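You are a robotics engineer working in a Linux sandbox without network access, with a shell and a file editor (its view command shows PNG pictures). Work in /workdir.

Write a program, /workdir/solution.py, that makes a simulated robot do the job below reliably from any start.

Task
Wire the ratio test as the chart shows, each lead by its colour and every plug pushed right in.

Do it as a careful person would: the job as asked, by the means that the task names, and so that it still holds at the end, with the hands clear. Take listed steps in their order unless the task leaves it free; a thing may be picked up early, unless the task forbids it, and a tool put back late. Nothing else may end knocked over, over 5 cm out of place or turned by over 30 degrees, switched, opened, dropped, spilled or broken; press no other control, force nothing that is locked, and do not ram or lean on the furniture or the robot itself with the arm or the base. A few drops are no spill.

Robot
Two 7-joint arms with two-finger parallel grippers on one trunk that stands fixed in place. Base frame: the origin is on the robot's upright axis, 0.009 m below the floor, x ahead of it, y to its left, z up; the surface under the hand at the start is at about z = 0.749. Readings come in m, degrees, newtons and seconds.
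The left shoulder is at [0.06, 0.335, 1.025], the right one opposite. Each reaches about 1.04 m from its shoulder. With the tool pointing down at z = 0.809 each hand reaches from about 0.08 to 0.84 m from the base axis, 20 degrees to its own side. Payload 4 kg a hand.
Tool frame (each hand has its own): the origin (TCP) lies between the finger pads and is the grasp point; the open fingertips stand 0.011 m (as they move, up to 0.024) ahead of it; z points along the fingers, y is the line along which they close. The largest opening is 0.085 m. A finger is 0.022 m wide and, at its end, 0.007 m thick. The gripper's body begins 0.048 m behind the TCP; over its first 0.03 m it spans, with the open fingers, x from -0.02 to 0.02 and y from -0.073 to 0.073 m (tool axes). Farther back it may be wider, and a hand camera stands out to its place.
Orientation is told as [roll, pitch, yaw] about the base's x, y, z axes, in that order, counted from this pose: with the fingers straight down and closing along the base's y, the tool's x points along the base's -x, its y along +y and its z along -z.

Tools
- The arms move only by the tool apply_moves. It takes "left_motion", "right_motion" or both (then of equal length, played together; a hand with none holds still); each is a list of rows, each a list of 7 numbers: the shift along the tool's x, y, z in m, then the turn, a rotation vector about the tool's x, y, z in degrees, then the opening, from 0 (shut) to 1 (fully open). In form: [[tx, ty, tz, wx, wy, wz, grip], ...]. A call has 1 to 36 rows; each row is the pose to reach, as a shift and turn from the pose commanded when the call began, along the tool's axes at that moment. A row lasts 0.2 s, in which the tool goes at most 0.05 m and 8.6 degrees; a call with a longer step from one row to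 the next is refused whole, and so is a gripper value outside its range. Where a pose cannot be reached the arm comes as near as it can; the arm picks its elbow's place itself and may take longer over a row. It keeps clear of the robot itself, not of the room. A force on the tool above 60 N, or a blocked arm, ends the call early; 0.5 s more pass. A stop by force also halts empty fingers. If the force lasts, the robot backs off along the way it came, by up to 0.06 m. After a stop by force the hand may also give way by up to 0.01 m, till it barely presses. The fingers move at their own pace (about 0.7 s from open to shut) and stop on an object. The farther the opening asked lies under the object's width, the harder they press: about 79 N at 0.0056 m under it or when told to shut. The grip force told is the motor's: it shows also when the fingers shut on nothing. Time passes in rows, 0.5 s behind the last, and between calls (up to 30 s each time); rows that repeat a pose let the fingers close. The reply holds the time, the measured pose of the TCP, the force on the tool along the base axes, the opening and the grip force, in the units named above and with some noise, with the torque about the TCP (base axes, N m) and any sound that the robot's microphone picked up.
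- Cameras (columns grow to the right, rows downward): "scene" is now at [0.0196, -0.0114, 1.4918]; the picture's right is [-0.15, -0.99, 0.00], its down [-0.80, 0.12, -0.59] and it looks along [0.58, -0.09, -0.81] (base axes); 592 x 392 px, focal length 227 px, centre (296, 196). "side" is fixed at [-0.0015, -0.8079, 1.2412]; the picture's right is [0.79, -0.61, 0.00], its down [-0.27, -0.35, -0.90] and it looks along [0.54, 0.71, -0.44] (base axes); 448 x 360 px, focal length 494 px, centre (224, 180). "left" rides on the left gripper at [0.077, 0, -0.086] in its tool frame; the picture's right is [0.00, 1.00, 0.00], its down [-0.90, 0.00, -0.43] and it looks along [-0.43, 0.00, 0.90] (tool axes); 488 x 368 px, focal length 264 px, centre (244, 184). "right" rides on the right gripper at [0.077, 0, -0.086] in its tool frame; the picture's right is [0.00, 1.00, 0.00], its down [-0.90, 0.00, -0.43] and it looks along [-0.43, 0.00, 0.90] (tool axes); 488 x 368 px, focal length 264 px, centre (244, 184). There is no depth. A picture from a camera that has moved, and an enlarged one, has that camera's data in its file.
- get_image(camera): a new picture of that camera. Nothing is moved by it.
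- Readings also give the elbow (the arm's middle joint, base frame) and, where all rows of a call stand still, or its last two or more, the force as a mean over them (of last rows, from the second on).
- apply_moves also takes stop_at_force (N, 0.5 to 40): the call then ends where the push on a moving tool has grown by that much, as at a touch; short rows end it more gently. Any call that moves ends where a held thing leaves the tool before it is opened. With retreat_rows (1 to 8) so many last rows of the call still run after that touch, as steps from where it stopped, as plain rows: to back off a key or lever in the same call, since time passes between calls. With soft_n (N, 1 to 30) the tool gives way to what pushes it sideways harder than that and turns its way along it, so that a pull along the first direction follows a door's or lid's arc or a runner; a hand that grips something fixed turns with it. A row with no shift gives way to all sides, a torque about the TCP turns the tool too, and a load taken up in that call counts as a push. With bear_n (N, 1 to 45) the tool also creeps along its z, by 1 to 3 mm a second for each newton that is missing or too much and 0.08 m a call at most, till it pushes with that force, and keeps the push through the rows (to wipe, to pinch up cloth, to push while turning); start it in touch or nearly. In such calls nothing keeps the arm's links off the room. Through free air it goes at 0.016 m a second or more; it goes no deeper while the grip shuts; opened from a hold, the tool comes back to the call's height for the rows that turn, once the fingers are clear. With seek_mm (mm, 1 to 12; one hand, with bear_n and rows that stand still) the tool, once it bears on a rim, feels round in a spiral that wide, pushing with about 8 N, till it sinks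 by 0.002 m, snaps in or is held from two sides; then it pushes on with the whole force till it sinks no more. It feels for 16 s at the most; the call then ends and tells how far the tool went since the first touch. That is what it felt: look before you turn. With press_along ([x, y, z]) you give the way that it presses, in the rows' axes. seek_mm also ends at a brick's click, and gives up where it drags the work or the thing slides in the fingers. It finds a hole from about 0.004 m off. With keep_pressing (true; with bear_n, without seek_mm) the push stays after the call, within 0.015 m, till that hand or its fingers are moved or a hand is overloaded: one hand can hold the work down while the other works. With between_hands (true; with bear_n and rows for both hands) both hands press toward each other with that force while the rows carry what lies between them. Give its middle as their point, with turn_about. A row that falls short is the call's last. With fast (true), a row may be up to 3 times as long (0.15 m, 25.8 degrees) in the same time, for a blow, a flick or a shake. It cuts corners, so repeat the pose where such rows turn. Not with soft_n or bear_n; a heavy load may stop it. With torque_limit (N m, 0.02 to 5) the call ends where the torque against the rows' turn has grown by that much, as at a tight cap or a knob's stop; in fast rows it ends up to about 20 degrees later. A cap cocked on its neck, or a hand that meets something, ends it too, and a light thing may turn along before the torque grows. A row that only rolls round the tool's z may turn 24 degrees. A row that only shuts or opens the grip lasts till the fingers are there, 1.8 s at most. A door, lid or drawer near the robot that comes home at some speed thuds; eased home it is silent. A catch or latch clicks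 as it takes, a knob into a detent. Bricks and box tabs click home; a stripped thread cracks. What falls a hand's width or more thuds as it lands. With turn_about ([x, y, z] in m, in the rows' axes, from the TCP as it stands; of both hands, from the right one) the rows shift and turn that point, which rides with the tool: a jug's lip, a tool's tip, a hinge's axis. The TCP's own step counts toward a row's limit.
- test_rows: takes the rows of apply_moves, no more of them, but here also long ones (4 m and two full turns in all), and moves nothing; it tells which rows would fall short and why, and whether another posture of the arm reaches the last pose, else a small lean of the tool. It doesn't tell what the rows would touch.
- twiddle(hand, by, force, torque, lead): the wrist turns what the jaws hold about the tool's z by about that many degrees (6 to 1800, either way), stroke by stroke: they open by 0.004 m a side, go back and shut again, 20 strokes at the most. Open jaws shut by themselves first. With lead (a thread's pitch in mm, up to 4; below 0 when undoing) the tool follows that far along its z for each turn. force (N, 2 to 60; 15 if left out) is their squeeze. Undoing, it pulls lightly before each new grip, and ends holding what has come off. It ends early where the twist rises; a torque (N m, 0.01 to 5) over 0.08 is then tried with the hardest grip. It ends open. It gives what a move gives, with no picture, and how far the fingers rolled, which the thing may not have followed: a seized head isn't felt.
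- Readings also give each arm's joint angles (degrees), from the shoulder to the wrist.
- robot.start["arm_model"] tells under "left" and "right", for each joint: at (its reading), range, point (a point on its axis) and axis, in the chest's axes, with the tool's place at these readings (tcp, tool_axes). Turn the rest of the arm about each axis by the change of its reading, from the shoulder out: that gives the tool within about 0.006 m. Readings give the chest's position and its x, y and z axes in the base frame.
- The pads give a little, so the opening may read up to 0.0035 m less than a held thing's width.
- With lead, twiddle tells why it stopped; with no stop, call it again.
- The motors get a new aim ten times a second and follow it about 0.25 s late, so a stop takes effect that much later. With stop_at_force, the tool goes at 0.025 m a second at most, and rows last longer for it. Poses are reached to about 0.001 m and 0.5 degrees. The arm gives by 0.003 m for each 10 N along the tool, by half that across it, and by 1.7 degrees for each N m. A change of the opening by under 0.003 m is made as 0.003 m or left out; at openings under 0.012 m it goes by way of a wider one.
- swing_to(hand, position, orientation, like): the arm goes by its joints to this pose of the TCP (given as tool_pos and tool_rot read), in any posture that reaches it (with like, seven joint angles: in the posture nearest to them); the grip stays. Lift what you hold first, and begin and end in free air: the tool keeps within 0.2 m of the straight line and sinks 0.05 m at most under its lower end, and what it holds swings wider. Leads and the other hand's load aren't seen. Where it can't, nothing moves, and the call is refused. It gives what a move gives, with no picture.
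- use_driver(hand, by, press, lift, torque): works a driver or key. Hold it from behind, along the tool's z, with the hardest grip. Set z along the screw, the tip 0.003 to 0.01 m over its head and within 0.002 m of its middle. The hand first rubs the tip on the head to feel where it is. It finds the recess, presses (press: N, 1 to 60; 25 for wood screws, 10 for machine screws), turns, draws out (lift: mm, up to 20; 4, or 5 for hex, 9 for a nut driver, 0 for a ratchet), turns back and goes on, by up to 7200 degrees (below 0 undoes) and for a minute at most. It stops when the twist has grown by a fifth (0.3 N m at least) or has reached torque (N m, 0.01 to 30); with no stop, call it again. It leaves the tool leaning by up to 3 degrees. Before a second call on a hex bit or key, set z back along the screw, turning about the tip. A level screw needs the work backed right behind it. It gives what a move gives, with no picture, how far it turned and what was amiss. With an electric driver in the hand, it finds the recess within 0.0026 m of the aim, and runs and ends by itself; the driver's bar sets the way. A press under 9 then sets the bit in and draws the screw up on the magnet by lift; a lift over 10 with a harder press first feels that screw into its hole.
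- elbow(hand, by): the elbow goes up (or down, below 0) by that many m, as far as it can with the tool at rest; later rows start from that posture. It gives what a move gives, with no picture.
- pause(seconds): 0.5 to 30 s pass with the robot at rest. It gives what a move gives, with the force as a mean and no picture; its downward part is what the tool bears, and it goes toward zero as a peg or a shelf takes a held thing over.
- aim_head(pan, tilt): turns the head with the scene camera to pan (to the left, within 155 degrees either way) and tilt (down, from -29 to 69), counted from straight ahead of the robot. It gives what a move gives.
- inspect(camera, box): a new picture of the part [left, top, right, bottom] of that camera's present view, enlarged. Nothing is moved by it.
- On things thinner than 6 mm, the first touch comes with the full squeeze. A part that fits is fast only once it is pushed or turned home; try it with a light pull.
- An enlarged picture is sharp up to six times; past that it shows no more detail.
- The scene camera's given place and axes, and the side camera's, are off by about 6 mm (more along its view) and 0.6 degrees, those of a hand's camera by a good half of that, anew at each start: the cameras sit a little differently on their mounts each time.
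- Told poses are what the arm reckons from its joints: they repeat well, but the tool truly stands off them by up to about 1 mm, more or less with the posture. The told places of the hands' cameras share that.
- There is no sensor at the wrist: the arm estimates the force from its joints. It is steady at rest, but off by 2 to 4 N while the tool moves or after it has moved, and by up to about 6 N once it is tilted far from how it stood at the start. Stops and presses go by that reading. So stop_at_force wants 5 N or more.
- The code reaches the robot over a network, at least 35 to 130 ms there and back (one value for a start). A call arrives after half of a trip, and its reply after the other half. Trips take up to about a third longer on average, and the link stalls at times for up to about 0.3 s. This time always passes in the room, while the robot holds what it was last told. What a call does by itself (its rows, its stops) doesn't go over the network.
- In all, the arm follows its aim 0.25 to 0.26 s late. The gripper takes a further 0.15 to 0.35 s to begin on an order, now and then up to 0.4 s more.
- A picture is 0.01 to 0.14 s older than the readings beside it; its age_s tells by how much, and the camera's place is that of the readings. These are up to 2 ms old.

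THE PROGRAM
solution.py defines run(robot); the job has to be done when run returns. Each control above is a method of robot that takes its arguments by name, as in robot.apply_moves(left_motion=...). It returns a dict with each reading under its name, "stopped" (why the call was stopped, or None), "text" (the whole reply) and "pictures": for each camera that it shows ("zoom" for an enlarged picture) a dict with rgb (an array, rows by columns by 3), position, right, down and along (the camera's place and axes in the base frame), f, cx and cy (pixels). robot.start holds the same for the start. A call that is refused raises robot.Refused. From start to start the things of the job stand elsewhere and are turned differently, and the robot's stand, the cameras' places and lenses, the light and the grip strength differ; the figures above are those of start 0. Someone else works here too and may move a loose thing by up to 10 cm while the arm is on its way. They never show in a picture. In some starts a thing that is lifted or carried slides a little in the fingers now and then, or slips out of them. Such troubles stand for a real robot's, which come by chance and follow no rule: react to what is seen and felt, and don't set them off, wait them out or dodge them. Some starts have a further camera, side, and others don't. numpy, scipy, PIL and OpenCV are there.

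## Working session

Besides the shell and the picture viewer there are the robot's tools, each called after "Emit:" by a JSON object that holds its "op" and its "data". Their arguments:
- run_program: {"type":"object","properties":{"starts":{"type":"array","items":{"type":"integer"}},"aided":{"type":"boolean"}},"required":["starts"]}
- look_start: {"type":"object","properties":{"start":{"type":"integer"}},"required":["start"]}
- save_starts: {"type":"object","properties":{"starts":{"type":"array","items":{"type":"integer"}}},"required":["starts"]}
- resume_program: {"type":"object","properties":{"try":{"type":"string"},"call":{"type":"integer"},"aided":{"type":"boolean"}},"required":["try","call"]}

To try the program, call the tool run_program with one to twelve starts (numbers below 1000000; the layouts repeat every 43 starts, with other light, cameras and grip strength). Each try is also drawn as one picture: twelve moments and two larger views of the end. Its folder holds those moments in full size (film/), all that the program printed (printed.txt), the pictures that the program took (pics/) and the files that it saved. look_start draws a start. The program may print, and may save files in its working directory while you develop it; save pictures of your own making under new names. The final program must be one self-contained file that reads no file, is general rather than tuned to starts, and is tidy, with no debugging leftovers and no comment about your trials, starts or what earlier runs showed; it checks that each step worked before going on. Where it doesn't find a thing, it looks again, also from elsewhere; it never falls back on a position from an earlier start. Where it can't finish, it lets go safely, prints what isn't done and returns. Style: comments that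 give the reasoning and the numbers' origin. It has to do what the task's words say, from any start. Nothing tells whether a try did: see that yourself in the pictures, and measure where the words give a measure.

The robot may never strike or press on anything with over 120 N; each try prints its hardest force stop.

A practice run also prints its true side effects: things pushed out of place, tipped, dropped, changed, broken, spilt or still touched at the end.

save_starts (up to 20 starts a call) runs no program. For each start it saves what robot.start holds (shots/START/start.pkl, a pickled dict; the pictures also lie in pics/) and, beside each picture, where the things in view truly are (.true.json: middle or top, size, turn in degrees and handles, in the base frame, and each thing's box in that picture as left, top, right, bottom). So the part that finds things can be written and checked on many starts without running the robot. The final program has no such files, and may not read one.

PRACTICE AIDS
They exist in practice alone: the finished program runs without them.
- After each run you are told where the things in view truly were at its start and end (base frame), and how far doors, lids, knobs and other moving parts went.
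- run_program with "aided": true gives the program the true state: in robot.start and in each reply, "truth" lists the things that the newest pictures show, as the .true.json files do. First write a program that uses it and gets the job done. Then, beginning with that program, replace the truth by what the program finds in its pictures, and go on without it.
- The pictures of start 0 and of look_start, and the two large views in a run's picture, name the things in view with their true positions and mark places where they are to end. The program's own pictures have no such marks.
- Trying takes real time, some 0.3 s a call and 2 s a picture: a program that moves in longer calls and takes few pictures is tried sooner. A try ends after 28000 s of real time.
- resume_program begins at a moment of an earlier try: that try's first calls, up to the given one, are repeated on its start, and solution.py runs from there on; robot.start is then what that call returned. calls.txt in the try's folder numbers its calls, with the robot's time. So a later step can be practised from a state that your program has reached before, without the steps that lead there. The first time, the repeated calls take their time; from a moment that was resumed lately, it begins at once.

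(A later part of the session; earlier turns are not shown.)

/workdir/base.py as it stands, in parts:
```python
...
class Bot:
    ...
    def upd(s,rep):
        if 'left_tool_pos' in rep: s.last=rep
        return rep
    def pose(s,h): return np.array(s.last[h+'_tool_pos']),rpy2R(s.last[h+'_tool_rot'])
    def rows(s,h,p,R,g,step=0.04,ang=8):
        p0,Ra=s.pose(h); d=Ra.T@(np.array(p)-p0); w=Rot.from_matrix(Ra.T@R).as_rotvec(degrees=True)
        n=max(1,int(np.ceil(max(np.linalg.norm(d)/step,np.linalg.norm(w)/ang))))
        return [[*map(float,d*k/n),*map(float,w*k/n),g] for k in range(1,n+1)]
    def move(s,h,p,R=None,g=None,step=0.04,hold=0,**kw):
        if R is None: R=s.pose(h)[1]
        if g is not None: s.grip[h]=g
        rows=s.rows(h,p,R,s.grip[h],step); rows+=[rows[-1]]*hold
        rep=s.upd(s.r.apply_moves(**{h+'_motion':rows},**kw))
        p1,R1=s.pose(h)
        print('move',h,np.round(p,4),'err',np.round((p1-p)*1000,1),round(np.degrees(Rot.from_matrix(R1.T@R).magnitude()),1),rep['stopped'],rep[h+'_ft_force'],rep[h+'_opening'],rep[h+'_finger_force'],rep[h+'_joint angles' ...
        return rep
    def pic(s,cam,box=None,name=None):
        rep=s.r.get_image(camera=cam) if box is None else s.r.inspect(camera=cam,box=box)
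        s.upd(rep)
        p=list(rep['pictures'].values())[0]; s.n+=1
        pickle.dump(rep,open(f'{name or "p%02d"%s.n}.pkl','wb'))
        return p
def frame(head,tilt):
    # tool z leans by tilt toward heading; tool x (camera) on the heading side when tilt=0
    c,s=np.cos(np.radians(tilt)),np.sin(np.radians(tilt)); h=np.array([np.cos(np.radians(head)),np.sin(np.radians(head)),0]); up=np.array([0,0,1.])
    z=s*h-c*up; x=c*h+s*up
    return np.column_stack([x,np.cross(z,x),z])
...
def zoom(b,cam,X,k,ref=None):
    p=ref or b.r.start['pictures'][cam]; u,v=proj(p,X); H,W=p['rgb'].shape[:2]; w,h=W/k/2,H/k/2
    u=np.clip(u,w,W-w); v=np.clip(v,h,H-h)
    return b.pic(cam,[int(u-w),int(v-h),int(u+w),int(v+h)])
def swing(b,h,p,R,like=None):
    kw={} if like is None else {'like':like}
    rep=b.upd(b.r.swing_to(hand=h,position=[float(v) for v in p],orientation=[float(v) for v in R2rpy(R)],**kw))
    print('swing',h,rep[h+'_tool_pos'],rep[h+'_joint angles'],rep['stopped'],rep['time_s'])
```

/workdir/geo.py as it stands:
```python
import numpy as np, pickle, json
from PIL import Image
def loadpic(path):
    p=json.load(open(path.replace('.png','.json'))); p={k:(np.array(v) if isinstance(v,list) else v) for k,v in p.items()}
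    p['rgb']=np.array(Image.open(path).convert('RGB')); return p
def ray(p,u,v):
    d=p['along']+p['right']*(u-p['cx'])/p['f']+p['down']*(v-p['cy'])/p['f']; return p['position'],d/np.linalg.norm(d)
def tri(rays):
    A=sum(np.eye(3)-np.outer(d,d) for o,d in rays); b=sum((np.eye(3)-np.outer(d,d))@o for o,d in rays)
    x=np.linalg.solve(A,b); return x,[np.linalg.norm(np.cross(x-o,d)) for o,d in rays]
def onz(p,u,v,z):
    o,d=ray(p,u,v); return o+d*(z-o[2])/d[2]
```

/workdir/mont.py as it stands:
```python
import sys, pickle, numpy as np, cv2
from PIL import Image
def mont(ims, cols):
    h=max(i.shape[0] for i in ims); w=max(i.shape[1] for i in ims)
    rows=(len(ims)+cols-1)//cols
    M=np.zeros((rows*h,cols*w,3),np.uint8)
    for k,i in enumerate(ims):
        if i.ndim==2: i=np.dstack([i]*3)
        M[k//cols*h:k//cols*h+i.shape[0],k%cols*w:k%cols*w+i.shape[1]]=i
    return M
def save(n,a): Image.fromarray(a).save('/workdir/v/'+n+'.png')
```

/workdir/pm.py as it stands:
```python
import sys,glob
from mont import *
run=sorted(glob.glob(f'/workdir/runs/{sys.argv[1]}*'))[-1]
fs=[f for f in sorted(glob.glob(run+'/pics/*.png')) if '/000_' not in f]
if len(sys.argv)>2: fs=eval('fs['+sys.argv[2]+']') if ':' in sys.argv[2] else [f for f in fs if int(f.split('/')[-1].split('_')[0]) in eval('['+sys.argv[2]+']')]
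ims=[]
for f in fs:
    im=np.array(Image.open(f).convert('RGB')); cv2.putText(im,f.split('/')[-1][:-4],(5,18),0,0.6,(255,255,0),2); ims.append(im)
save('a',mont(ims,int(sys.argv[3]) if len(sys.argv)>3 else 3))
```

View /workdir/v/a.png

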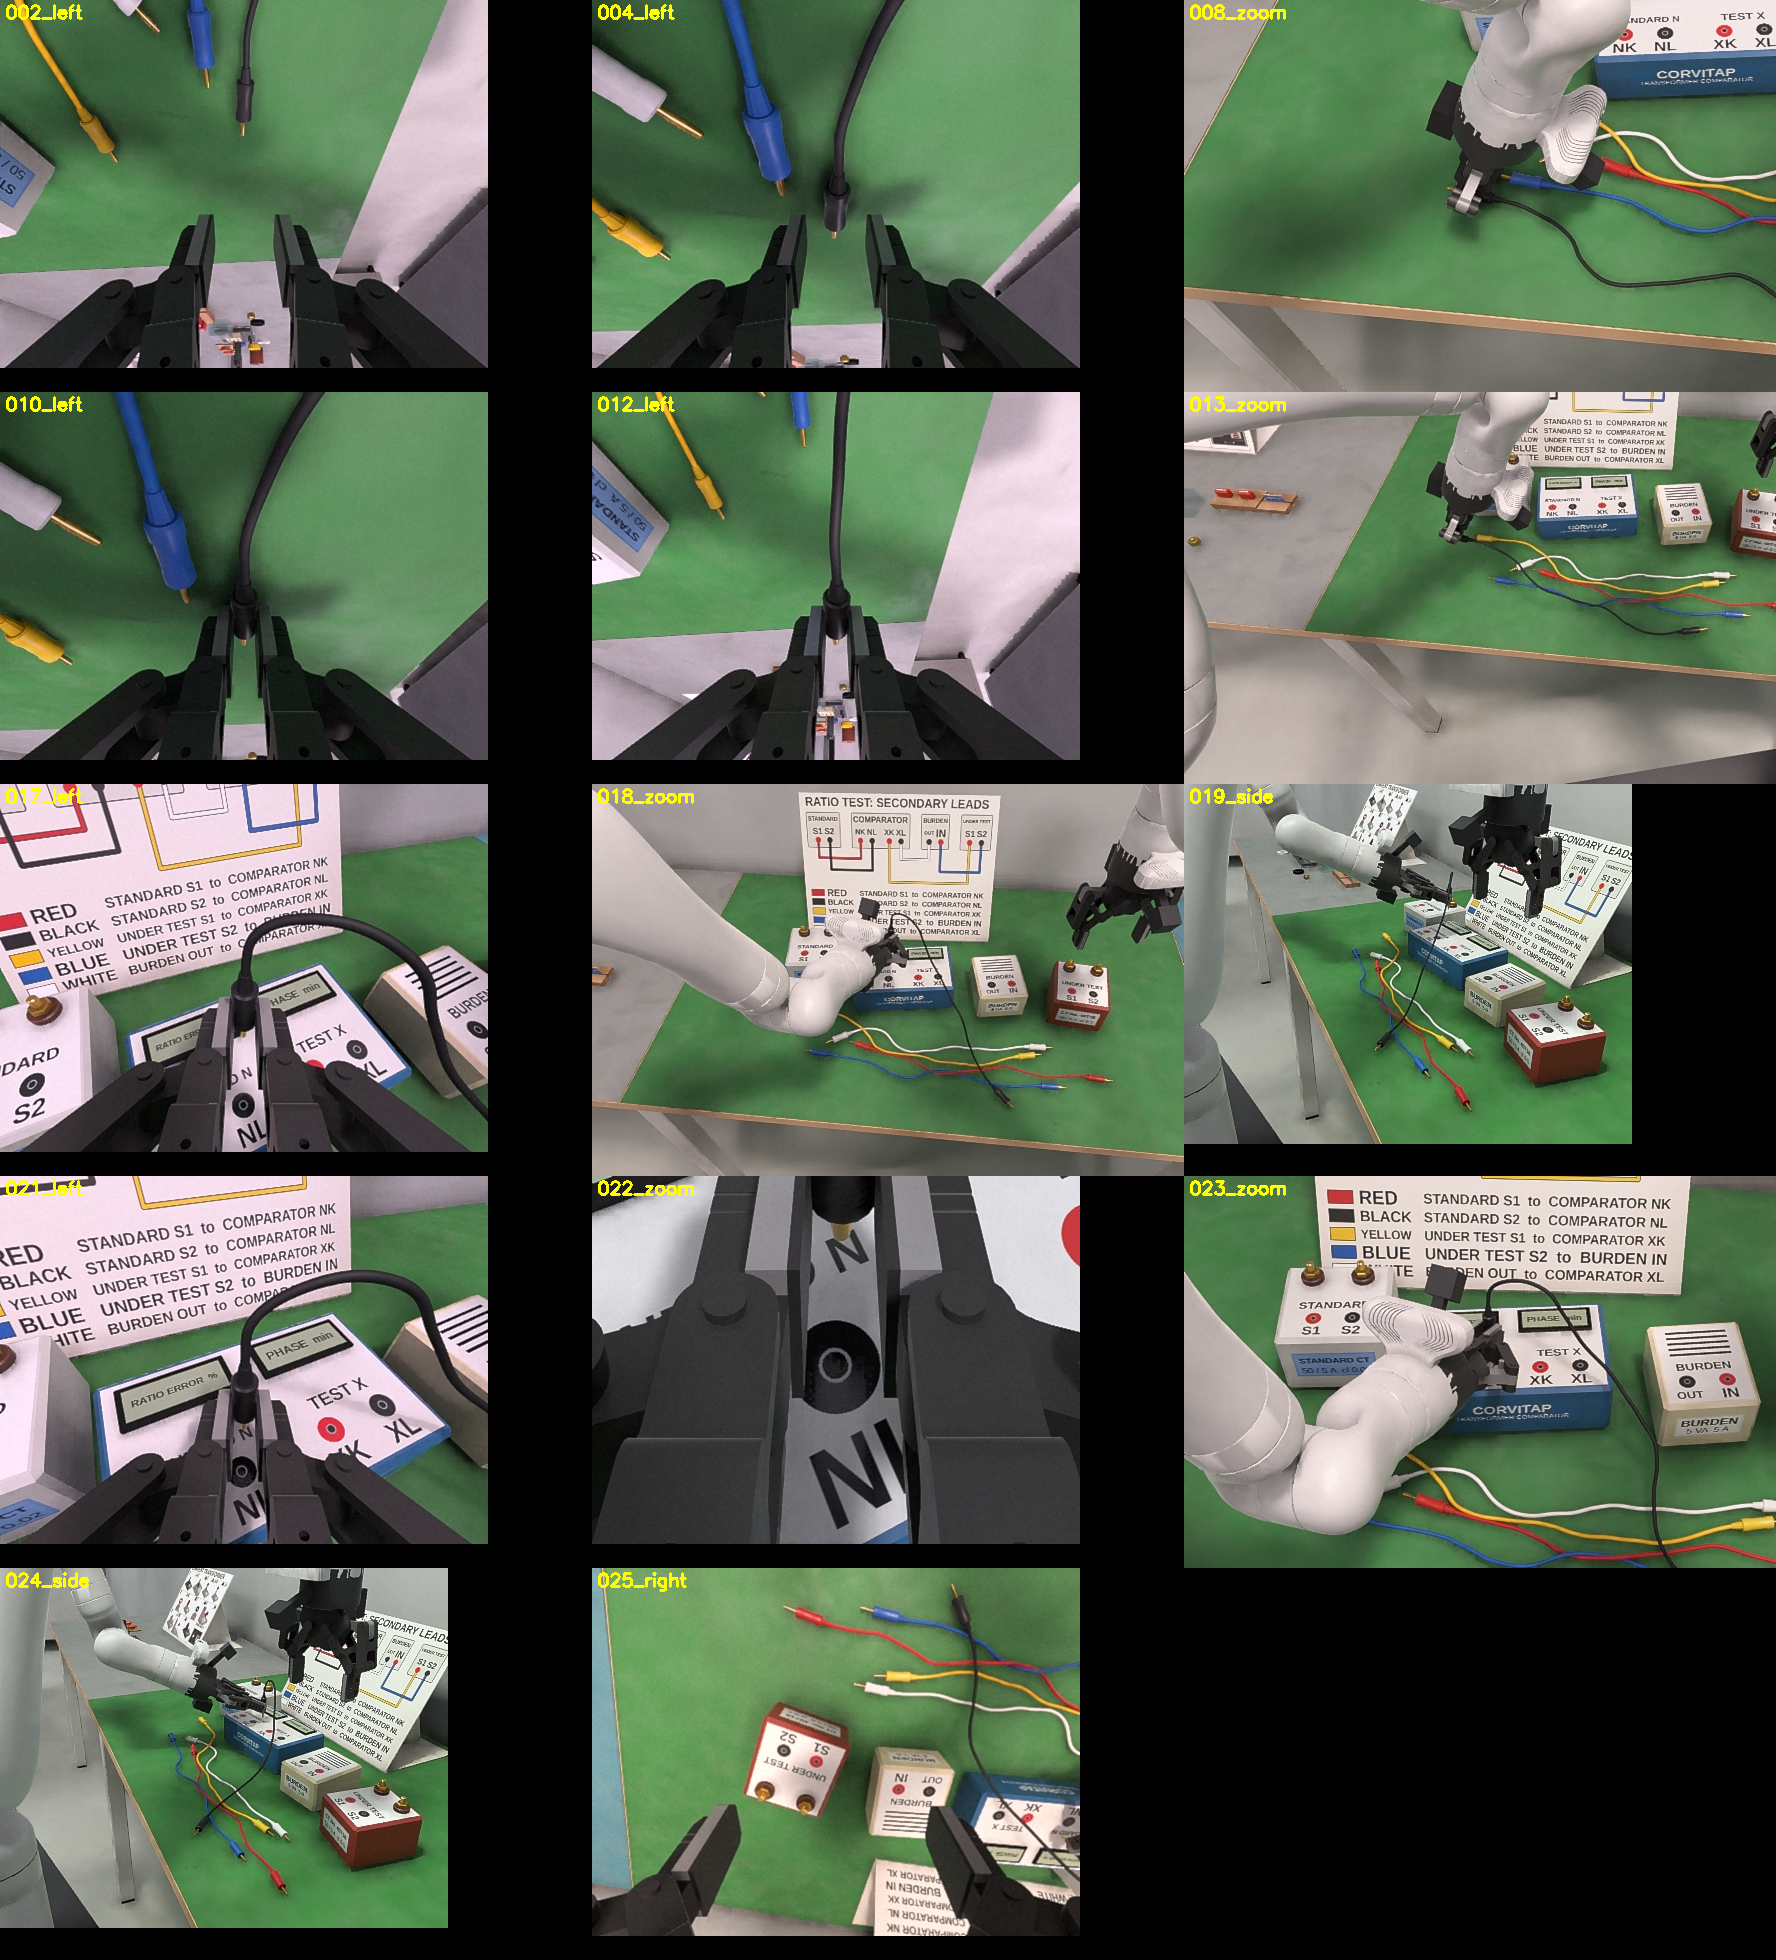

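```bash
cd /workdir; cat >> base.py <<'E'
class Arm:
    def __init__(s,start,h):
        m=start['arm_model'][h]; s.at=np.radians(m['at']); s.lim=np.radians(m['range'])
        c=np.array(start['chest position']); s.pt=np.array(m['point'])+c; s.ax=np.array(m['axis']); s.ax/=np.linalg.norm(s.ax,axis=1)[:,None]
        s.tcp=np.array(m['tcp'])+c; s.R=Rot.from_matrix(np.array(m['tool_axes']).T).as_matrix()
        s.K=np.array([np.cross(np.eye(3),a) for a in s.ax]); s.K2=s.K@s.K
    def fk(s,q):
        d=(q-s.at)[:,None,None]; E=np.eye(3)+np.sin(d)*s.K+(1-np.cos(d))*s.K2
        R=np.eye(3); t=np.zeros(3); P=np.empty((7,3)); A=np.empty((7,3))
        for i in range(7):
            P[i]=R@s.pt[i]+t; A[i]=R@s.ax[i]; R=R@E[i]; t=P[i]-R@s.pt[i]
        return R@s.tcp+t,R@s.R,P,A
    def ik(s,p,R,q,pref,it=60):
        q=q.copy()
        for k in range(it):
            x,Rc,P,A=s.fk(q); e=np.r_[p-x,0.3*cv2.Rodrigues(R@Rc.T)[0].ravel()]
            J=np.vstack([np.cross(A,x-P).T,0.3*A.T]); Ji=J.T@np.linalg.inv(J@J.T+1e-4*np.eye(6))
            g=-0.3*np.array([0,0,1,0,.2,0,.2])*(q-pref)*(k<it-10)
            dq=Ji@e+g-Ji@(J@g); q=np.clip(q+dq/max(1,np.abs(dq).max()/0.3),s.lim[:,0]+.05,s.lim[:,1]-.05)
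        return q,np.linalg.norm(e)
E
cat base.py > solution.py; cat >> solution.py <<'E'
def run(robot):
    b=Bot(robot); h='left'; A={k:Arm(robot.start,k) for k in ('left','right')}
    def sw(h,p,R,j6=60):
        q,e=A[h].ik(np.array(p),R,np.radians([0,40,0,90,0,j6,0.]),np.zeros(7)); print('ik',np.round(np.degrees(q)),e)
        swing(b,h,p,R,[float(v) for v in np.degrees(q)])
    d=np.array([np.cos(np.radians(69)),np.sin(np.radians(69)),0])
    c=np.array([0.529,0.146,0.755])-0.004*d
    R=frame(69+180,-15); c=c-0.0185*R[:,2]
    b.move(h,c+[0,0,0.12],R,g=0.35)
    b.move(h,c+[0,0,0.012],R)
    rep=b.move(h,c+[0,0,-0.01],R,step=0.002,stop_at_force=6)
    p=b.pose(h)[0]
    b.move(h,p+[0,0,0.001],R,g=0)
    b.move(h,p+[0,0,0.15],R)
    S=np.array([0.652,-0.057,0.814])
    R2=frame(-15,75)
    sw(h,S+[0,0,0.1]-0.0185*R2[:,2],R2,-40)
    sw('right',S+[0.0,-0.22,0.13],frame(70,60),20)
    b.move(h,S+[0,0,0.045]-0.0185*R2[:,2],R2)
    q=b.pic(h); zoom(b,h,S,6,q); zoom(b,'scene',S,2); b.pic('side'); q=b.pic('right'); zoom(b,'right',S+[0,0,0.02],5,q)
E
cat > out.sh <<'E'
cd /workdir; python3 pm.py "" "${1:-:}" ${2:-3}
E
```

```text
(no output)
```

Emit:
{"op": "run_program", "data": {"starts": [0]}}

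```text
start 0: the program ran to its end; ended at 34 s after 14 calls; force stops 0; side effects: ww black lead a is still touched; picture: runs/005_start0/film.png
truly, at the start (base frame, m): red lead middle [0.457, -0.194, 0.752]; red plug middle [0.541, 0.013, 0.755], turned -31.0 degrees; red plug middle [0.398, -0.412, 0.755], turned -19.0 degrees; black lead middle [0.418, -0.038, 0.751]; black plug middle [0.529, 0.146, 0.755], turned 159.0 degrees; black plug middle [0.377, -0.239, 0.755], turned -153.0 degrees; yellow lead middle [0.531, -0.073, 0.752]; yellow plug middle [0.649, 0.133, 0.755], turned 165.0 degrees; yellow plug middle [0.468, -0.3, 0.755], turned -2.0 degrees; blue lead middle [0.458, -0.108, 0.754]; blue plug middle [0.537, 0.099, 0.755], turned 160.0 degrees; blue plug middle [0.396, -0.322, 0.754], turned -13.0 degrees; white lead middle [0.524, -0.127, 0.751]; white plug middle [0.566, 0.057, 0.755], turned 7.0 degrees; white plug middle [0.483, -0.326, 0.755], turned 168.0 degrees; transformer under test middle [0.572, -0.427, 0.798], turned -111.0 degrees
truly, at the end (base frame, m): red lead middle [0.457, -0.194, 0.752]; red plug middle [0.541, 0.013, 0.755], turned -31.0 degrees; red plug middle [0.398, -0.412, 0.755], turned -19.0 degrees; black lead middle [0.564, -0.153, 0.825]; black plug middle [0.655, -0.057, 0.854], turned -37.0 degrees; black plug middle [0.386, -0.23, 0.755], turned 131.0 degrees; yellow lead middle [0.531, -0.073, 0.752]; yellow plug middle [0.649, 0.133, 0.755], turned 165.0 degrees; yellow plug middle [0.468, -0.3, 0.755], turned -2.0 degrees; blue lead middle [0.458, -0.108, 0.754]; blue plug middle [0.539, 0.099, 0.754], turned 159.0 degrees; blue plug middle [0.396, -0.322, 0.754], turned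 -13.0 degrees; white lead middle [0.524, -0.127, 0.751]; white plug middle [0.566, 0.057, 0.755], turned 7.0 degrees; white plug middle [0.483, -0.326, 0.755], turned 168.0 degrees; comparator middle [0.678, -0.088, 0.784], turned -96.0 degrees
move left [0.5259 0.1378 0.8929] err [-0.1  0.7 -0.4] 0.3 None [1.0, 1.0, 0.8] 0.0295 0.1 [21.3, 37.8, -16.5, 86.1, 27.5, 64.1, 62.6] 2.4
move left [0.5259 0.1378 0.7849] err [-0.3 -1.1  0.4] 0.3 None [1.4, 0.8, 0.7] 0.0295 0.0 [23.6, 46.9, -13.0, 91.8, 32.6, 50.0, 55.2] 3.6
move left [0.5259 0.1378 0.7629] err [ 0.3 -0.5 11.4] 0.1 stopped in row 9 (left hand): the force on the tool changed by as much as was asked; the commanded pose now lies on the row's line, as far along as the tool got [0.7, 0.0, 1.4] 0.0295 0.3 [23.7, 48.0, -12.7, 92.0, 33.0, 48.8, 54.7] 6.0
move left [0.5262 0.1373 0.7753] err [ 0.1 -0.1  0.3] 0.2 None [1.3, 1.5, 0.0] 0.0116 78.9 [23.7, 47.9, -12.7, 92.0, 33.0, 48.9, 54.8] 7.2
move left [0.5262 0.1373 0.9243] err [ 0.6  0.8 -0.4] 0.3 None [1.1, 0.8, -0.7] 0.0116 78.9 [20.3, 35.5, -17.8, 84.0, 26.6, 67.8, 64.3] 9.4
ik [ 48.  50.   2. 112. -36. -59.  10.] 5.661048867003676e-16
swing left [0.6351, -0.0527, 0.9192] [47.7, 49.5, 1.7, 112.5, -35.3, -59.2, 9.5] None 17.9
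ik [-32.  49. -18.  85. -55.  62. 124.] 3.6821932062951477e-16
swing right [0.6518, -0.2771, 0.9438] [-31.5, 48.5, -17.0, 85.4, -55.7, 62.6, 123.6] None 32.4
move left [ 0.6347 -0.0524  0.8638] err [-0.5  0.2  0.3] 0.3 None [0.3, 2.1, 2.2] 0.0116 79.3 [48.0, 57.5, 1.6, 111.0, -34.4, -64.8, 5.5] 33.3
```

```bash
cd /workdir; sh out.sh; cat $(ls -d runs/* | tail -1)/calls.txt | tail -8
```

```text
7 32.4 s swing_to
8 33.3 s apply_moves
9 33.4 s get_image
10 33.5 s inspect
11 33.6 s inspect
12 33.7 s get_image
13 33.8 s get_image
14 33.9 s inspect
```

View /workdir/v/a.png

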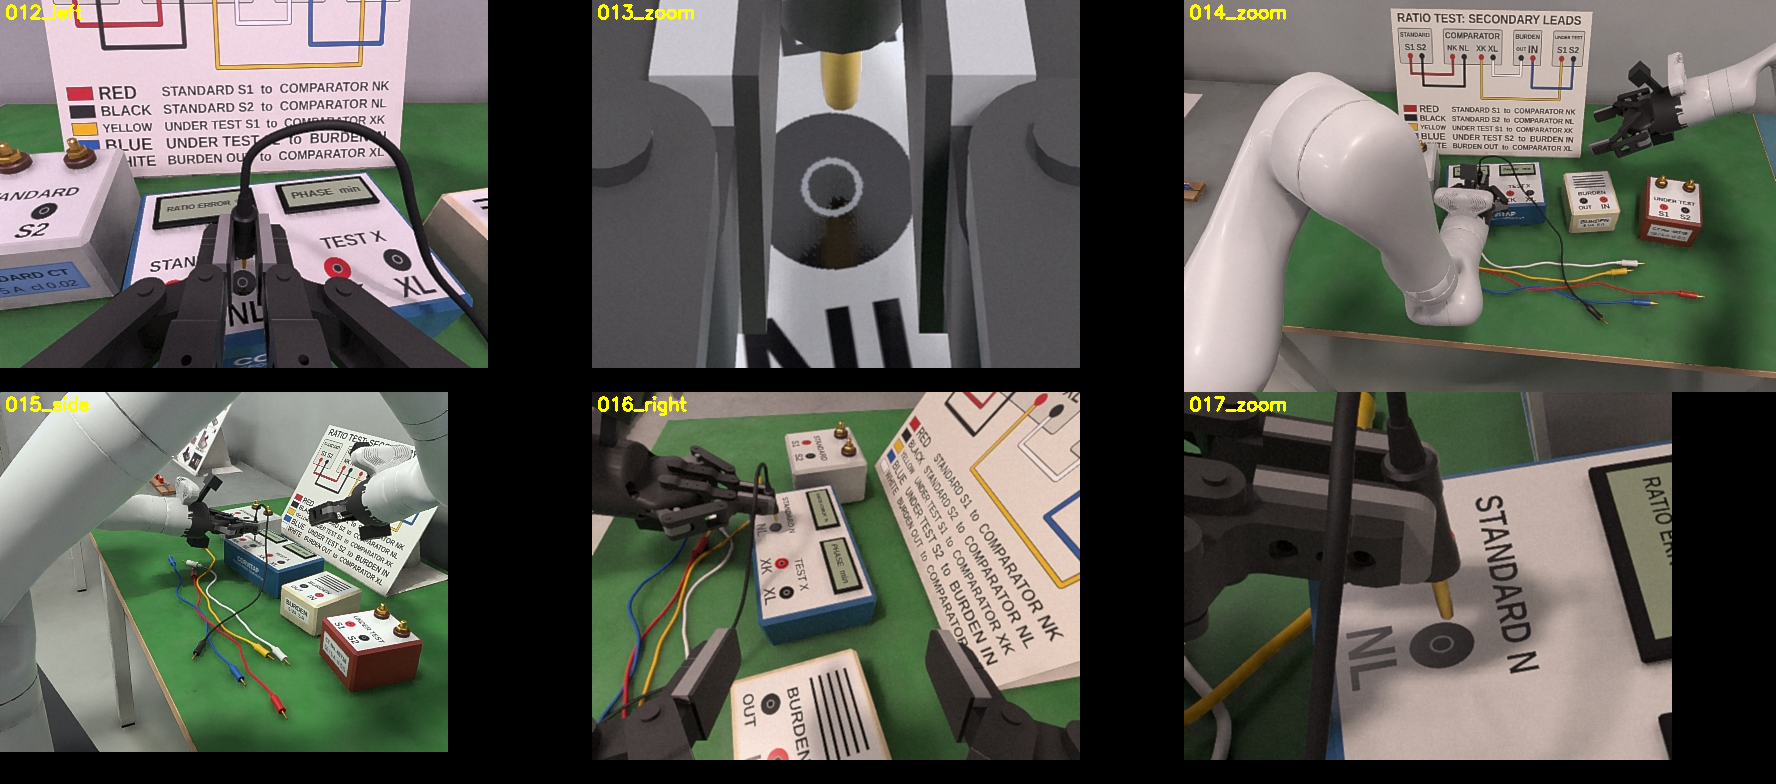

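```bash
cd /workdir; python3 -c "
from geo import *
np.set_printoptions(precision=4,suppress=True)
a=loadpic('runs/005_start0/pics/013_zoom.png'); s=loadpic('runs/005_start0/pics/017_zoom.png')
T=tri([ray(a,249,98),ray(s,262,221)]); S=tri([ray(a,240,187),ray(s,257,252)]); print(T,S,T[0]-S[0])
print(np.linalg.norm(onz(a,209,187,S[0][2])-onz(a,271,187,S[0][2])), np.linalg.norm(onz(a,240,113,S[0][2])-onz(a,240,269,S[0][2])),np.linalg.norm(onz(a,215,187,S[0][2])-onz(a,265,187,S[0][2])))
"
cat base.py > solution.py; cat >> solution.py <<'E'
def run(robot):
    b=Bot(robot); h='left'; b.upd(robot.pause(seconds=0.5)); b.grip[h]=0
    p,R=b.pose(h)
    def rel(d,**kw):
        rep=b.upd(robot.apply_moves(left_motion=[[*map(float,R.T@np.array(d)),0,0,0,0]]*3,**kw))
        print(np.round((np.array(rep['left_tool_pos'])-p)*1000,1),rep['left_tool_rot'],rep['left_ft_force'],rep['left_ft_torque'],rep['left_opening'],rep['stopped'],rep['text'].split('head pan')[1].split('\n')[1:])
    rel([DX,DY,0])
    S=np.array([0.652,-0.057,0.814]); q=b.pic('right')
    for k in range(24):
        rel([0,0,-0.0015])
        if k%4==3: zoom(b,'right',S+[0,0,0.02],6,q)
        if b.last['left_ft_force'][2]>40: break
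    zoom(b,'right',S+[0,0,0.02],6,q)
    b.move(h,b.pose(h)[0],R,g=0.3)
    zoom(b,'right',S+[0,0,0.02],6,q)
    b.move(h,b.pose(h)[0]-0.04*R[:,2],R,g=0.3)
    zoom(b,'right',S+[0,0,0.02],6,q); q=b.pic(h); zoom(b,h,S+[0,0,0.02],3,q)
E
```

```text
(array([ 0.654 , -0.0584,  0.8245]), [np.float64(0.0009645937272132196), np.float64(0.0009645937272134945)]) (array([ 0.6511, -0.0568,  0.8135]), [np.float64(0.001164217944964458), np.float64(0.0011642179449645232)]) [ 0.0029 -0.0016  0.011 ]
0.006145765584707824 0.016553293245660135 0.004956262568244429
```

```bash
cd /workdir; echo "DX,DY=-0.0029,0.0016" >> solution.py
```

```text
(no output)
```

Emit:
{"op": "resume_program", "data": {"try": "005_start0", "call": 8}}

```text
start 0: the program ran to its end; ended at 68 s after 40 calls; force stops 0; side effects: none; picture: runs/006_start0/film.png
truly, at the start (base frame, m): red lead middle [0.457, -0.194, 0.752]; red plug middle [0.541, 0.013, 0.755], turned -31.0 degrees; red plug middle [0.398, -0.412, 0.755], turned -19.0 degrees; black lead middle [0.418, -0.038, 0.751]; black plug middle [0.529, 0.146, 0.755], turned 159.0 degrees; black plug middle [0.377, -0.239, 0.755], turned -153.0 degrees; yellow lead middle [0.531, -0.073, 0.752]; yellow plug middle [0.649, 0.133, 0.755], turned 165.0 degrees; yellow plug middle [0.468, -0.3, 0.755], turned -2.0 degrees; blue lead middle [0.458, -0.108, 0.754]; blue plug middle [0.537, 0.099, 0.755], turned 160.0 degrees; blue plug middle [0.396, -0.322, 0.754], turned -13.0 degrees; white lead middle [0.524, -0.127, 0.751]; white plug middle [0.566, 0.057, 0.755], turned 7.0 degrees; white plug middle [0.483, -0.326, 0.755], turned 168.0 degrees; transformer under test middle [0.572, -0.427, 0.798], turned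 -111.0 degrees
truly, at the end (base frame, m): red lead middle [0.457, -0.194, 0.752]; red plug middle [0.541, 0.013, 0.755], turned -31.0 degrees; red plug middle [0.398, -0.412, 0.755], turned -19.0 degrees; black lead middle [0.565, -0.155, 0.809]; black plug middle [0.651, -0.055, 0.827], turned -37.0 degrees; black plug middle [0.387, -0.232, 0.756], turned 179.0 degrees; yellow lead middle [0.531, -0.073, 0.752]; yellow plug middle [0.649, 0.133, 0.755], turned 165.0 degrees; yellow plug middle [0.468, -0.3, 0.755], turned -2.0 degrees; blue lead middle [0.458, -0.108, 0.754]; blue plug middle [0.539, 0.099, 0.754], turned 159.0 degrees; blue plug middle [0.396, -0.322, 0.754], turned -13.0 degrees; white lead middle [0.524, -0.127, 0.751]; white plug middle [0.566, 0.057, 0.755], turned 7.0 degrees; white plug middle [0.483, -0.326, 0.755], turned 168.0 degrees; comparator middle [0.678, -0.088, 0.784], turned -96.0 degrees
.1, 165.4] [1.7, 0.8, 1.0] [0.1, -0.02, -0.15] 0.0116 None []
[-2.8  1.5 -1.5] [0.1, 75.1, 165.4] [1.6, 0.7, 2.0] [0.12, 0.05, -0.05] 0.0116 None []
[-2.8  1.4 -2.8] [0.1, 75.1, 165.4] [1.4, 0.3, 2.7] [0.16, 0.0, 0.18] 0.0116 None []
[-2.6  1.6 -4. ] [0.1, 75.1, 165.4] [0.9, 0.1, 2.8] [0.03, 0.08, 0.28] 0.0116 None []
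[-2.7  1.7 -6.2] [0.1, 75.1, 165.4] [0.7, 0.7, 4.3] [0.14, 0.37, 0.09] 0.0116 None []
[-2.6  1.7 -7.3] [0.1, 75.1, 165.4] [0.5, 0.3, 3.8] [0.19, 0.34, 0.16] 0.0116 None []
[-2.6  1.8 -8.4] [0.1, 75.1, 165.4] [0.7, 0.0, 4.0] [0.19, 0.33, 0.21] 0.0116 None []
[ -2.7   1.9 -10.6] [0.1, 75.0, 165.3] [0.3, 0.1, 3.1] [0.1, 0.29, 0.16] 0.0116 None []
[ -2.8   1.7 -11.6] [0.1, 75.1, 165.4] [0.4, 0.9, 3.1] [-0.03, 0.2, -0.02] 0.0116 None []
[ -2.9   2.  -13.1] [0.1, 75.0, 165.3] [-0.2, 1.2, 3.2] [0.02, 0.26, 0.06] 0.0116 None []
[ -3.4   1.7 -13.8] [0.2, 75.1, 165.4] [0.2, 1.0, 4.5] [0.09, 0.3, 0.08] 0.0116 None []
[ -3.    1.8 -15. ] [0.2, 75.2, 165.4] [-0.5, 0.8, 5.8] [0.0, 0.14, 0.25] 0.0116 None []
[ -2.9   1.9 -15.7] [0.2, 75.3, 165.4] [-0.6, 0.5, 6.3] [0.03, 0.13, 0.22] 0.0116 None []
[ -3.3   1.9 -17.1] [0.2, 75.2, 165.4] [-0.5, 1.4, 6.9] [0.14, 0.17, 0.17] 0.0116 None []
[ -2.9   1.7 -19.3] [0.1, 75.1, 165.3] [-1.9, 2.5, 6.6] [0.08, 0.25, -0.04] 0.0116 None []
[ -2.9   1.7 -19.6] [0.1, 75.1, 165.4] [-2.2, 2.4, 7.1] [0.12, 0.28, -0.07] 0.0116 None []
[ -3.1   1.7 -20.1] [0.2, 75.2, 165.5] [-3.2, 2.8, 8.6] [0.1, 0.27, 0.05] 0.0116 None []
[ -3.3   1.8 -20.9] [0.3, 75.3, 165.6] [-4.2, 3.4, 10.1] [0.13, 0.2, 0.05] 0.0116 None []
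[ -3.3   1.8 -21.4] [0.4, 75.4, 165.7] [-4.3, 3.6, 11.2] [0.18, 0.26, 0.05] 0.0116 None []
[ -3.3   1.7 -21.7] [0.5, 75.5, 165.8] [-4.9, 3.8, 12.4] [0.15, 0.16, 0.05] 0.0116 None []
[ -3.2   1.7 -22.4] [0.6, 75.6, 165.9] [-5.7, 4.3, 13.5] [0.14, 0.14, 0.0] 0.0116 None []
[ -3.3   1.8 -24.5] [0.5, 75.5, 165.8] [-5.5, 4.6, 13.8] [0.16, 0.37, -0.01] 0.0116 None []
[ -3.2   1.9 -26.4] [0.5, 75.5, 165.9] [-5.3, 4.9, 13.2] [0.14, 0.25, -0.05] 0.0116 None ['heard: snap']
[ -3.2   1.9 -26.5] [0.6, 75.6, 166.0] [-5.7, 5.1, 14.5] [0.16, 0.28, -0.03] 0.0116 None []
[ -3.2   1.9 -26.5] [0.7, 75.6, 166.1] [-6.3, 5.6, 15.8] [0.17, 0.29, -0.03] 0.0116 None []
move left [ 0.6312 -0.0501  0.8371] err [ 1.7 -0.1 -4.5] 0.2 None [-0.3, 2.0, 7.9] 0.026 0.1 [47.9, 61.7, 1.7, 110.1, -33.5, -67.2, 3.4] 67.0
move left [ 0.5955 -0.0404  0.8429] err [-1.  -0.1 -4.2] 0.7 None [1.2, 0.6, 1.7] 0.026 0.1 [50.4, 59.9, 0.6, 116.5, -35.9, -71.2, 1.9] 68.0
```

```bash
cd /workdir; sh out.sh : 4
```

```text
(no output)
```

View /workdir/v/a.png

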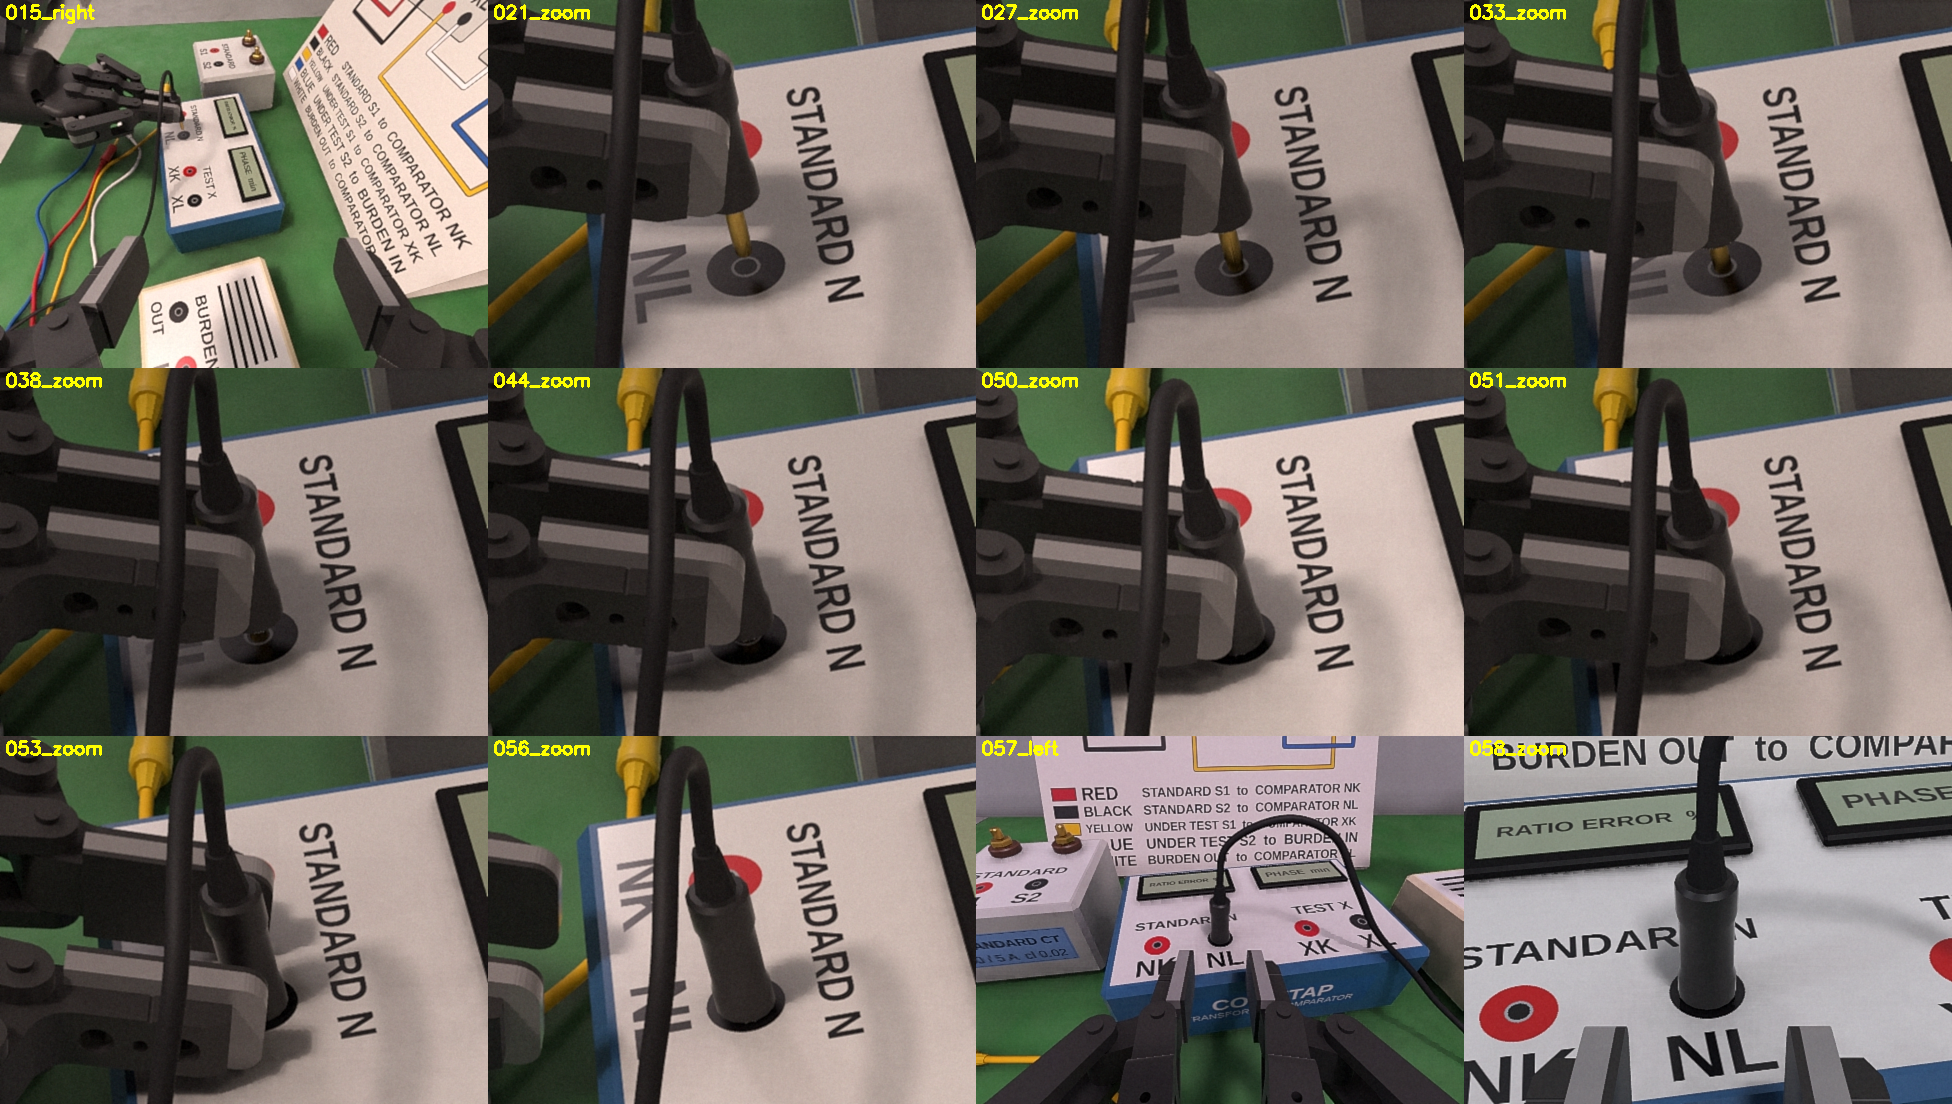

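```bash
cd /workdir; cat base.py > solution.py; cat >> solution.py <<'E'
def run(robot):
    b=Bot(robot); h='left'; b.upd(robot.pause(seconds=0.5)); b.grip[h]=0
    p,R=b.pose(h); p=p+[-0.0029,0.0016,-0.011]
    def to(d,step=0.04,pr=True,**kw):
        rep=b.upd(robot.apply_moves(left_motion=b.rows(h,p+np.array(d)/1000,b.pose(h)[1],0,step),**kw))
        if pr: print(d,np.round((np.array(rep['left_tool_pos'])-p)*1000,1),rep['left_tool_rot'],rep['left_ft_force'],rep['left_opening'],(rep['stopped'] or '')[:20],[l for l in rep['text'].split('\n') if 'heard' in l],rep['time_s'])
    S=np.array([0.652,-0.057,0.814]); q=b.pic('right')
    to([0,0,4]); ql=b.pic(h); zoom(b,h,S,6,ql)
    for dx,dy in [(1,0),(2,0),(3,0),(-1,0),(-2,0),(-3,0),(-4,0),(0,1),(0,2),(0,3),(0,4),(0,-1),(0,-2),(0,-3)]:
        to([dx,dy,4],pr=False)
        to([dx,dy,-6],step=0.0015,stop_at_force=8)
        to([dx,dy,4],pr=False)
    to([0,0,4]);zoom(b,h,S,6,ql)
    to([6,0,4]); to([6,0,-20],step=0.002,stop_at_force=20); zoom(b,'right',S+[0,0,0.02],6,q); to([6,0,4]); to([0,0,4]); zoom(b,h,S,6,ql)
    to([6,0,4]); to([6,0,-20],step=0.002,stop_at_force=38); zoom(b,'right',S+[0,0,0.02],6,q); to([6,0,4]); to([0,0,4]); zoom(b,h,S,6,ql)
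E
```

```text
(no output)
```

Emit:
{"op": "resume_program", "data": {"try": "005_start0", "call": 8}}

```text
start 0: the program ran to its end; ended at 103 s after 61 calls; force stops 0; side effects: ww black lead a is still touched; picture: runs/007_start0/film.png
truly, at the start (base frame, m): red lead middle [0.457, -0.194, 0.752]; red plug middle [0.541, 0.013, 0.755], turned -31.0 degrees; red plug middle [0.398, -0.412, 0.755], turned -19.0 degrees; black lead middle [0.418, -0.038, 0.751]; black plug middle [0.529, 0.146, 0.755], turned 159.0 degrees; black plug middle [0.377, -0.239, 0.755], turned -153.0 degrees; yellow lead middle [0.531, -0.073, 0.752]; yellow plug middle [0.649, 0.133, 0.755], turned 165.0 degrees; yellow plug middle [0.468, -0.3, 0.755], turned -2.0 degrees; blue lead middle [0.458, -0.108, 0.754]; blue plug middle [0.537, 0.099, 0.755], turned 160.0 degrees; blue plug middle [0.396, -0.322, 0.754], turned -13.0 degrees; white lead middle [0.524, -0.127, 0.751]; white plug middle [0.566, 0.057, 0.755], turned 7.0 degrees; white plug middle [0.483, -0.326, 0.755], turned 168.0 degrees; transformer under test middle [0.572, -0.427, 0.798], turned -111.0 degrees
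truly, at the end (base frame, m): red lead middle [0.457, -0.194, 0.752]; red plug middle [0.541, 0.013, 0.755], turned -31.0 degrees; red plug middle [0.398, -0.412, 0.755], turned -19.0 degrees; black lead middle [0.564, -0.153, 0.819]; black plug middle [0.656, -0.056, 0.844], turned -36.0 degrees; black plug middle [0.386, -0.23, 0.755], turned 133.0 degrees; yellow lead middle [0.531, -0.073, 0.752]; yellow plug middle [0.649, 0.133, 0.755], turned 165.0 degrees; yellow plug middle [0.468, -0.3, 0.755], turned -2.0 degrees; blue lead middle [0.458, -0.108, 0.754]; blue plug middle [0.539, 0.099, 0.754], turned 159.0 degrees; blue plug middle [0.396, -0.322, 0.754], turned -13.0 degrees; white lead middle [0.524, -0.127, 0.751]; white plug middle [0.566, 0.057, 0.755], turned 7.0 degrees; white plug middle [0.483, -0.326, 0.755], turned 168.0 degrees; comparator middle [0.678, -0.088, 0.784], turned -96.0 degrees
[0, 0, 4] [-0.1 -0.4  4.3] [0.2, 75.1, 165.5] [1.3, 0.2, 3.9] 0.0116  [] 35.3
[1, 0, -6] [ 0.8  0.3 -0.2] [0.2, 75.0, 165.4] [0.0, 0.3, 2.3] 0.0116 stopped in row 7 (le [] 38.5
[2, 0, -6] [1.7 0.6 0.8] [0.2, 75.0, 165.4] [0.5, 1.9, 2.3] 0.0116 stopped in row 7 (le [] 42.2
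[3, 0, -6] [2.9 0.1 0.8] [0.2, 75.1, 165.4] [0.2, 1.0, 3.3] 0.0116 stopped in row 7 (le [] 45.9
[-1, 0, -6] [-0.8  0.3 -4.4] [0.2, 75.4, 165.5] [2.7, 1.2, 6.9] 0.0116  [] 49.5
[-2, 0, -6] [-0.8  0.2 -4.4] [0.2, 75.4, 165.5] [2.9, 0.7, 5.6] 0.0116  [] 53.3
[-3, 0, -6] [-1.9  0.4 -4.6] [-0.2, 75.4, 165.2] [1.2, 2.7, 6.3] 0.0116  [] 58.3
[-4, 0, -6] [-2.6  0.6 -4.5] [-0.2, 75.4, 165.2] [2.7, 2.5, 6.9] 0.0116  [] 62.0
[0, 1, -6] [-0.5  0.5  0.8] [1.2, 75.2, 166.4] [1.3, 1.1, 2.3] 0.0116 stopped in row 7 (le [] 67.3
[0, 2, -6] [-0.2  2.   0.9] [-0.3, 75.1, 164.9] [-0.3, 1.5, 3.2] 0.0116 stopped in row 7 (le [] 70.9
[0, 3, -6] [-0.3  3.   1. ] [0.1, 75.1, 165.5] [0.8, 1.6, 3.1] 0.0116 stopped in row 8 (le [] 74.7
[0, 4, -6] [-0.1  3.9  0.9] [0.2, 75.1, 165.5] [0.3, 0.7, 3.2] 0.0116 stopped in row 8 (le [] 78.5
[0, -1, -6] [-0.1 -1.1  1. ] [0.5, 75.2, 165.9] [1.0, 1.5, 3.0] 0.0116 stopped in row 8 (le [] 82.4
[0, -2, -6] [ 0.6 -1.2  0.8] [1.0, 75.4, 166.5] [0.2, 1.6, 4.1] 0.0116 stopped in row 8 (le [] 86.4
[0, -3, -6] [ 0.2 -3.5  0.8] [-0.5, 75.3, 164.5] [0.2, 1.2, 4.4] 0.0116 stopped in row 8 (le [] 90.0
[0, 0, 4] [-0.1 -0.3  3.9] [-0.3, 74.8, 164.8] [0.2, -0.1, 1.5] 0.0116  [] 91.6
[6, 0, 4] [ 6.2 -0.2  3.7] [-0.3, 74.8, 164.7] [-0.2, 0.8, 2.2] 0.0116  [] 92.5
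[6, 0, -20] [ 6.2 -0.1  0.6] [0.9, 75.8, 166.1] [0.3, 1.8, 3.7] 0.0116 stopped in row 11 (l [] 95.2
[6, 0, 4] [5.4 0.  2.8] [-0.5, 74.9, 164.8] [0.7, 1.1, 0.7] 0.0116  [] 96.1
[0, 0, 4] [-0.4 -0.2  4.7] [-0.4, 75.0, 164.8] [1.1, 1.1, 1.3] 0.0116  [] 96.9
[6, 0, 4] [7.3 0.2 3.8] [-0.3, 75.0, 165.0] [0.1, 2.7, 2.9] 0.0116  [] 97.8
[6, 0, -20] [7.1 0.  0.1] [0.8, 77.1, 166.4] [-6.3, 6.8, 27.3] 0.0116  [] 100.8
[6, 0, 4] [7.3 0.  0.2] [0.7, 76.9, 166.2] [-1.7, 4.5, 21.9] 0.0116  [] 101.6
[0, 0, 4] [ 3.   0.2 -0.1] [0.5, 77.0, 166.0] [7.8, 0.5, 14.1] 0.0116  [] 102.4
```

```bash
cd /workdir; sh out.sh : 4
```

```text
(no output)
```

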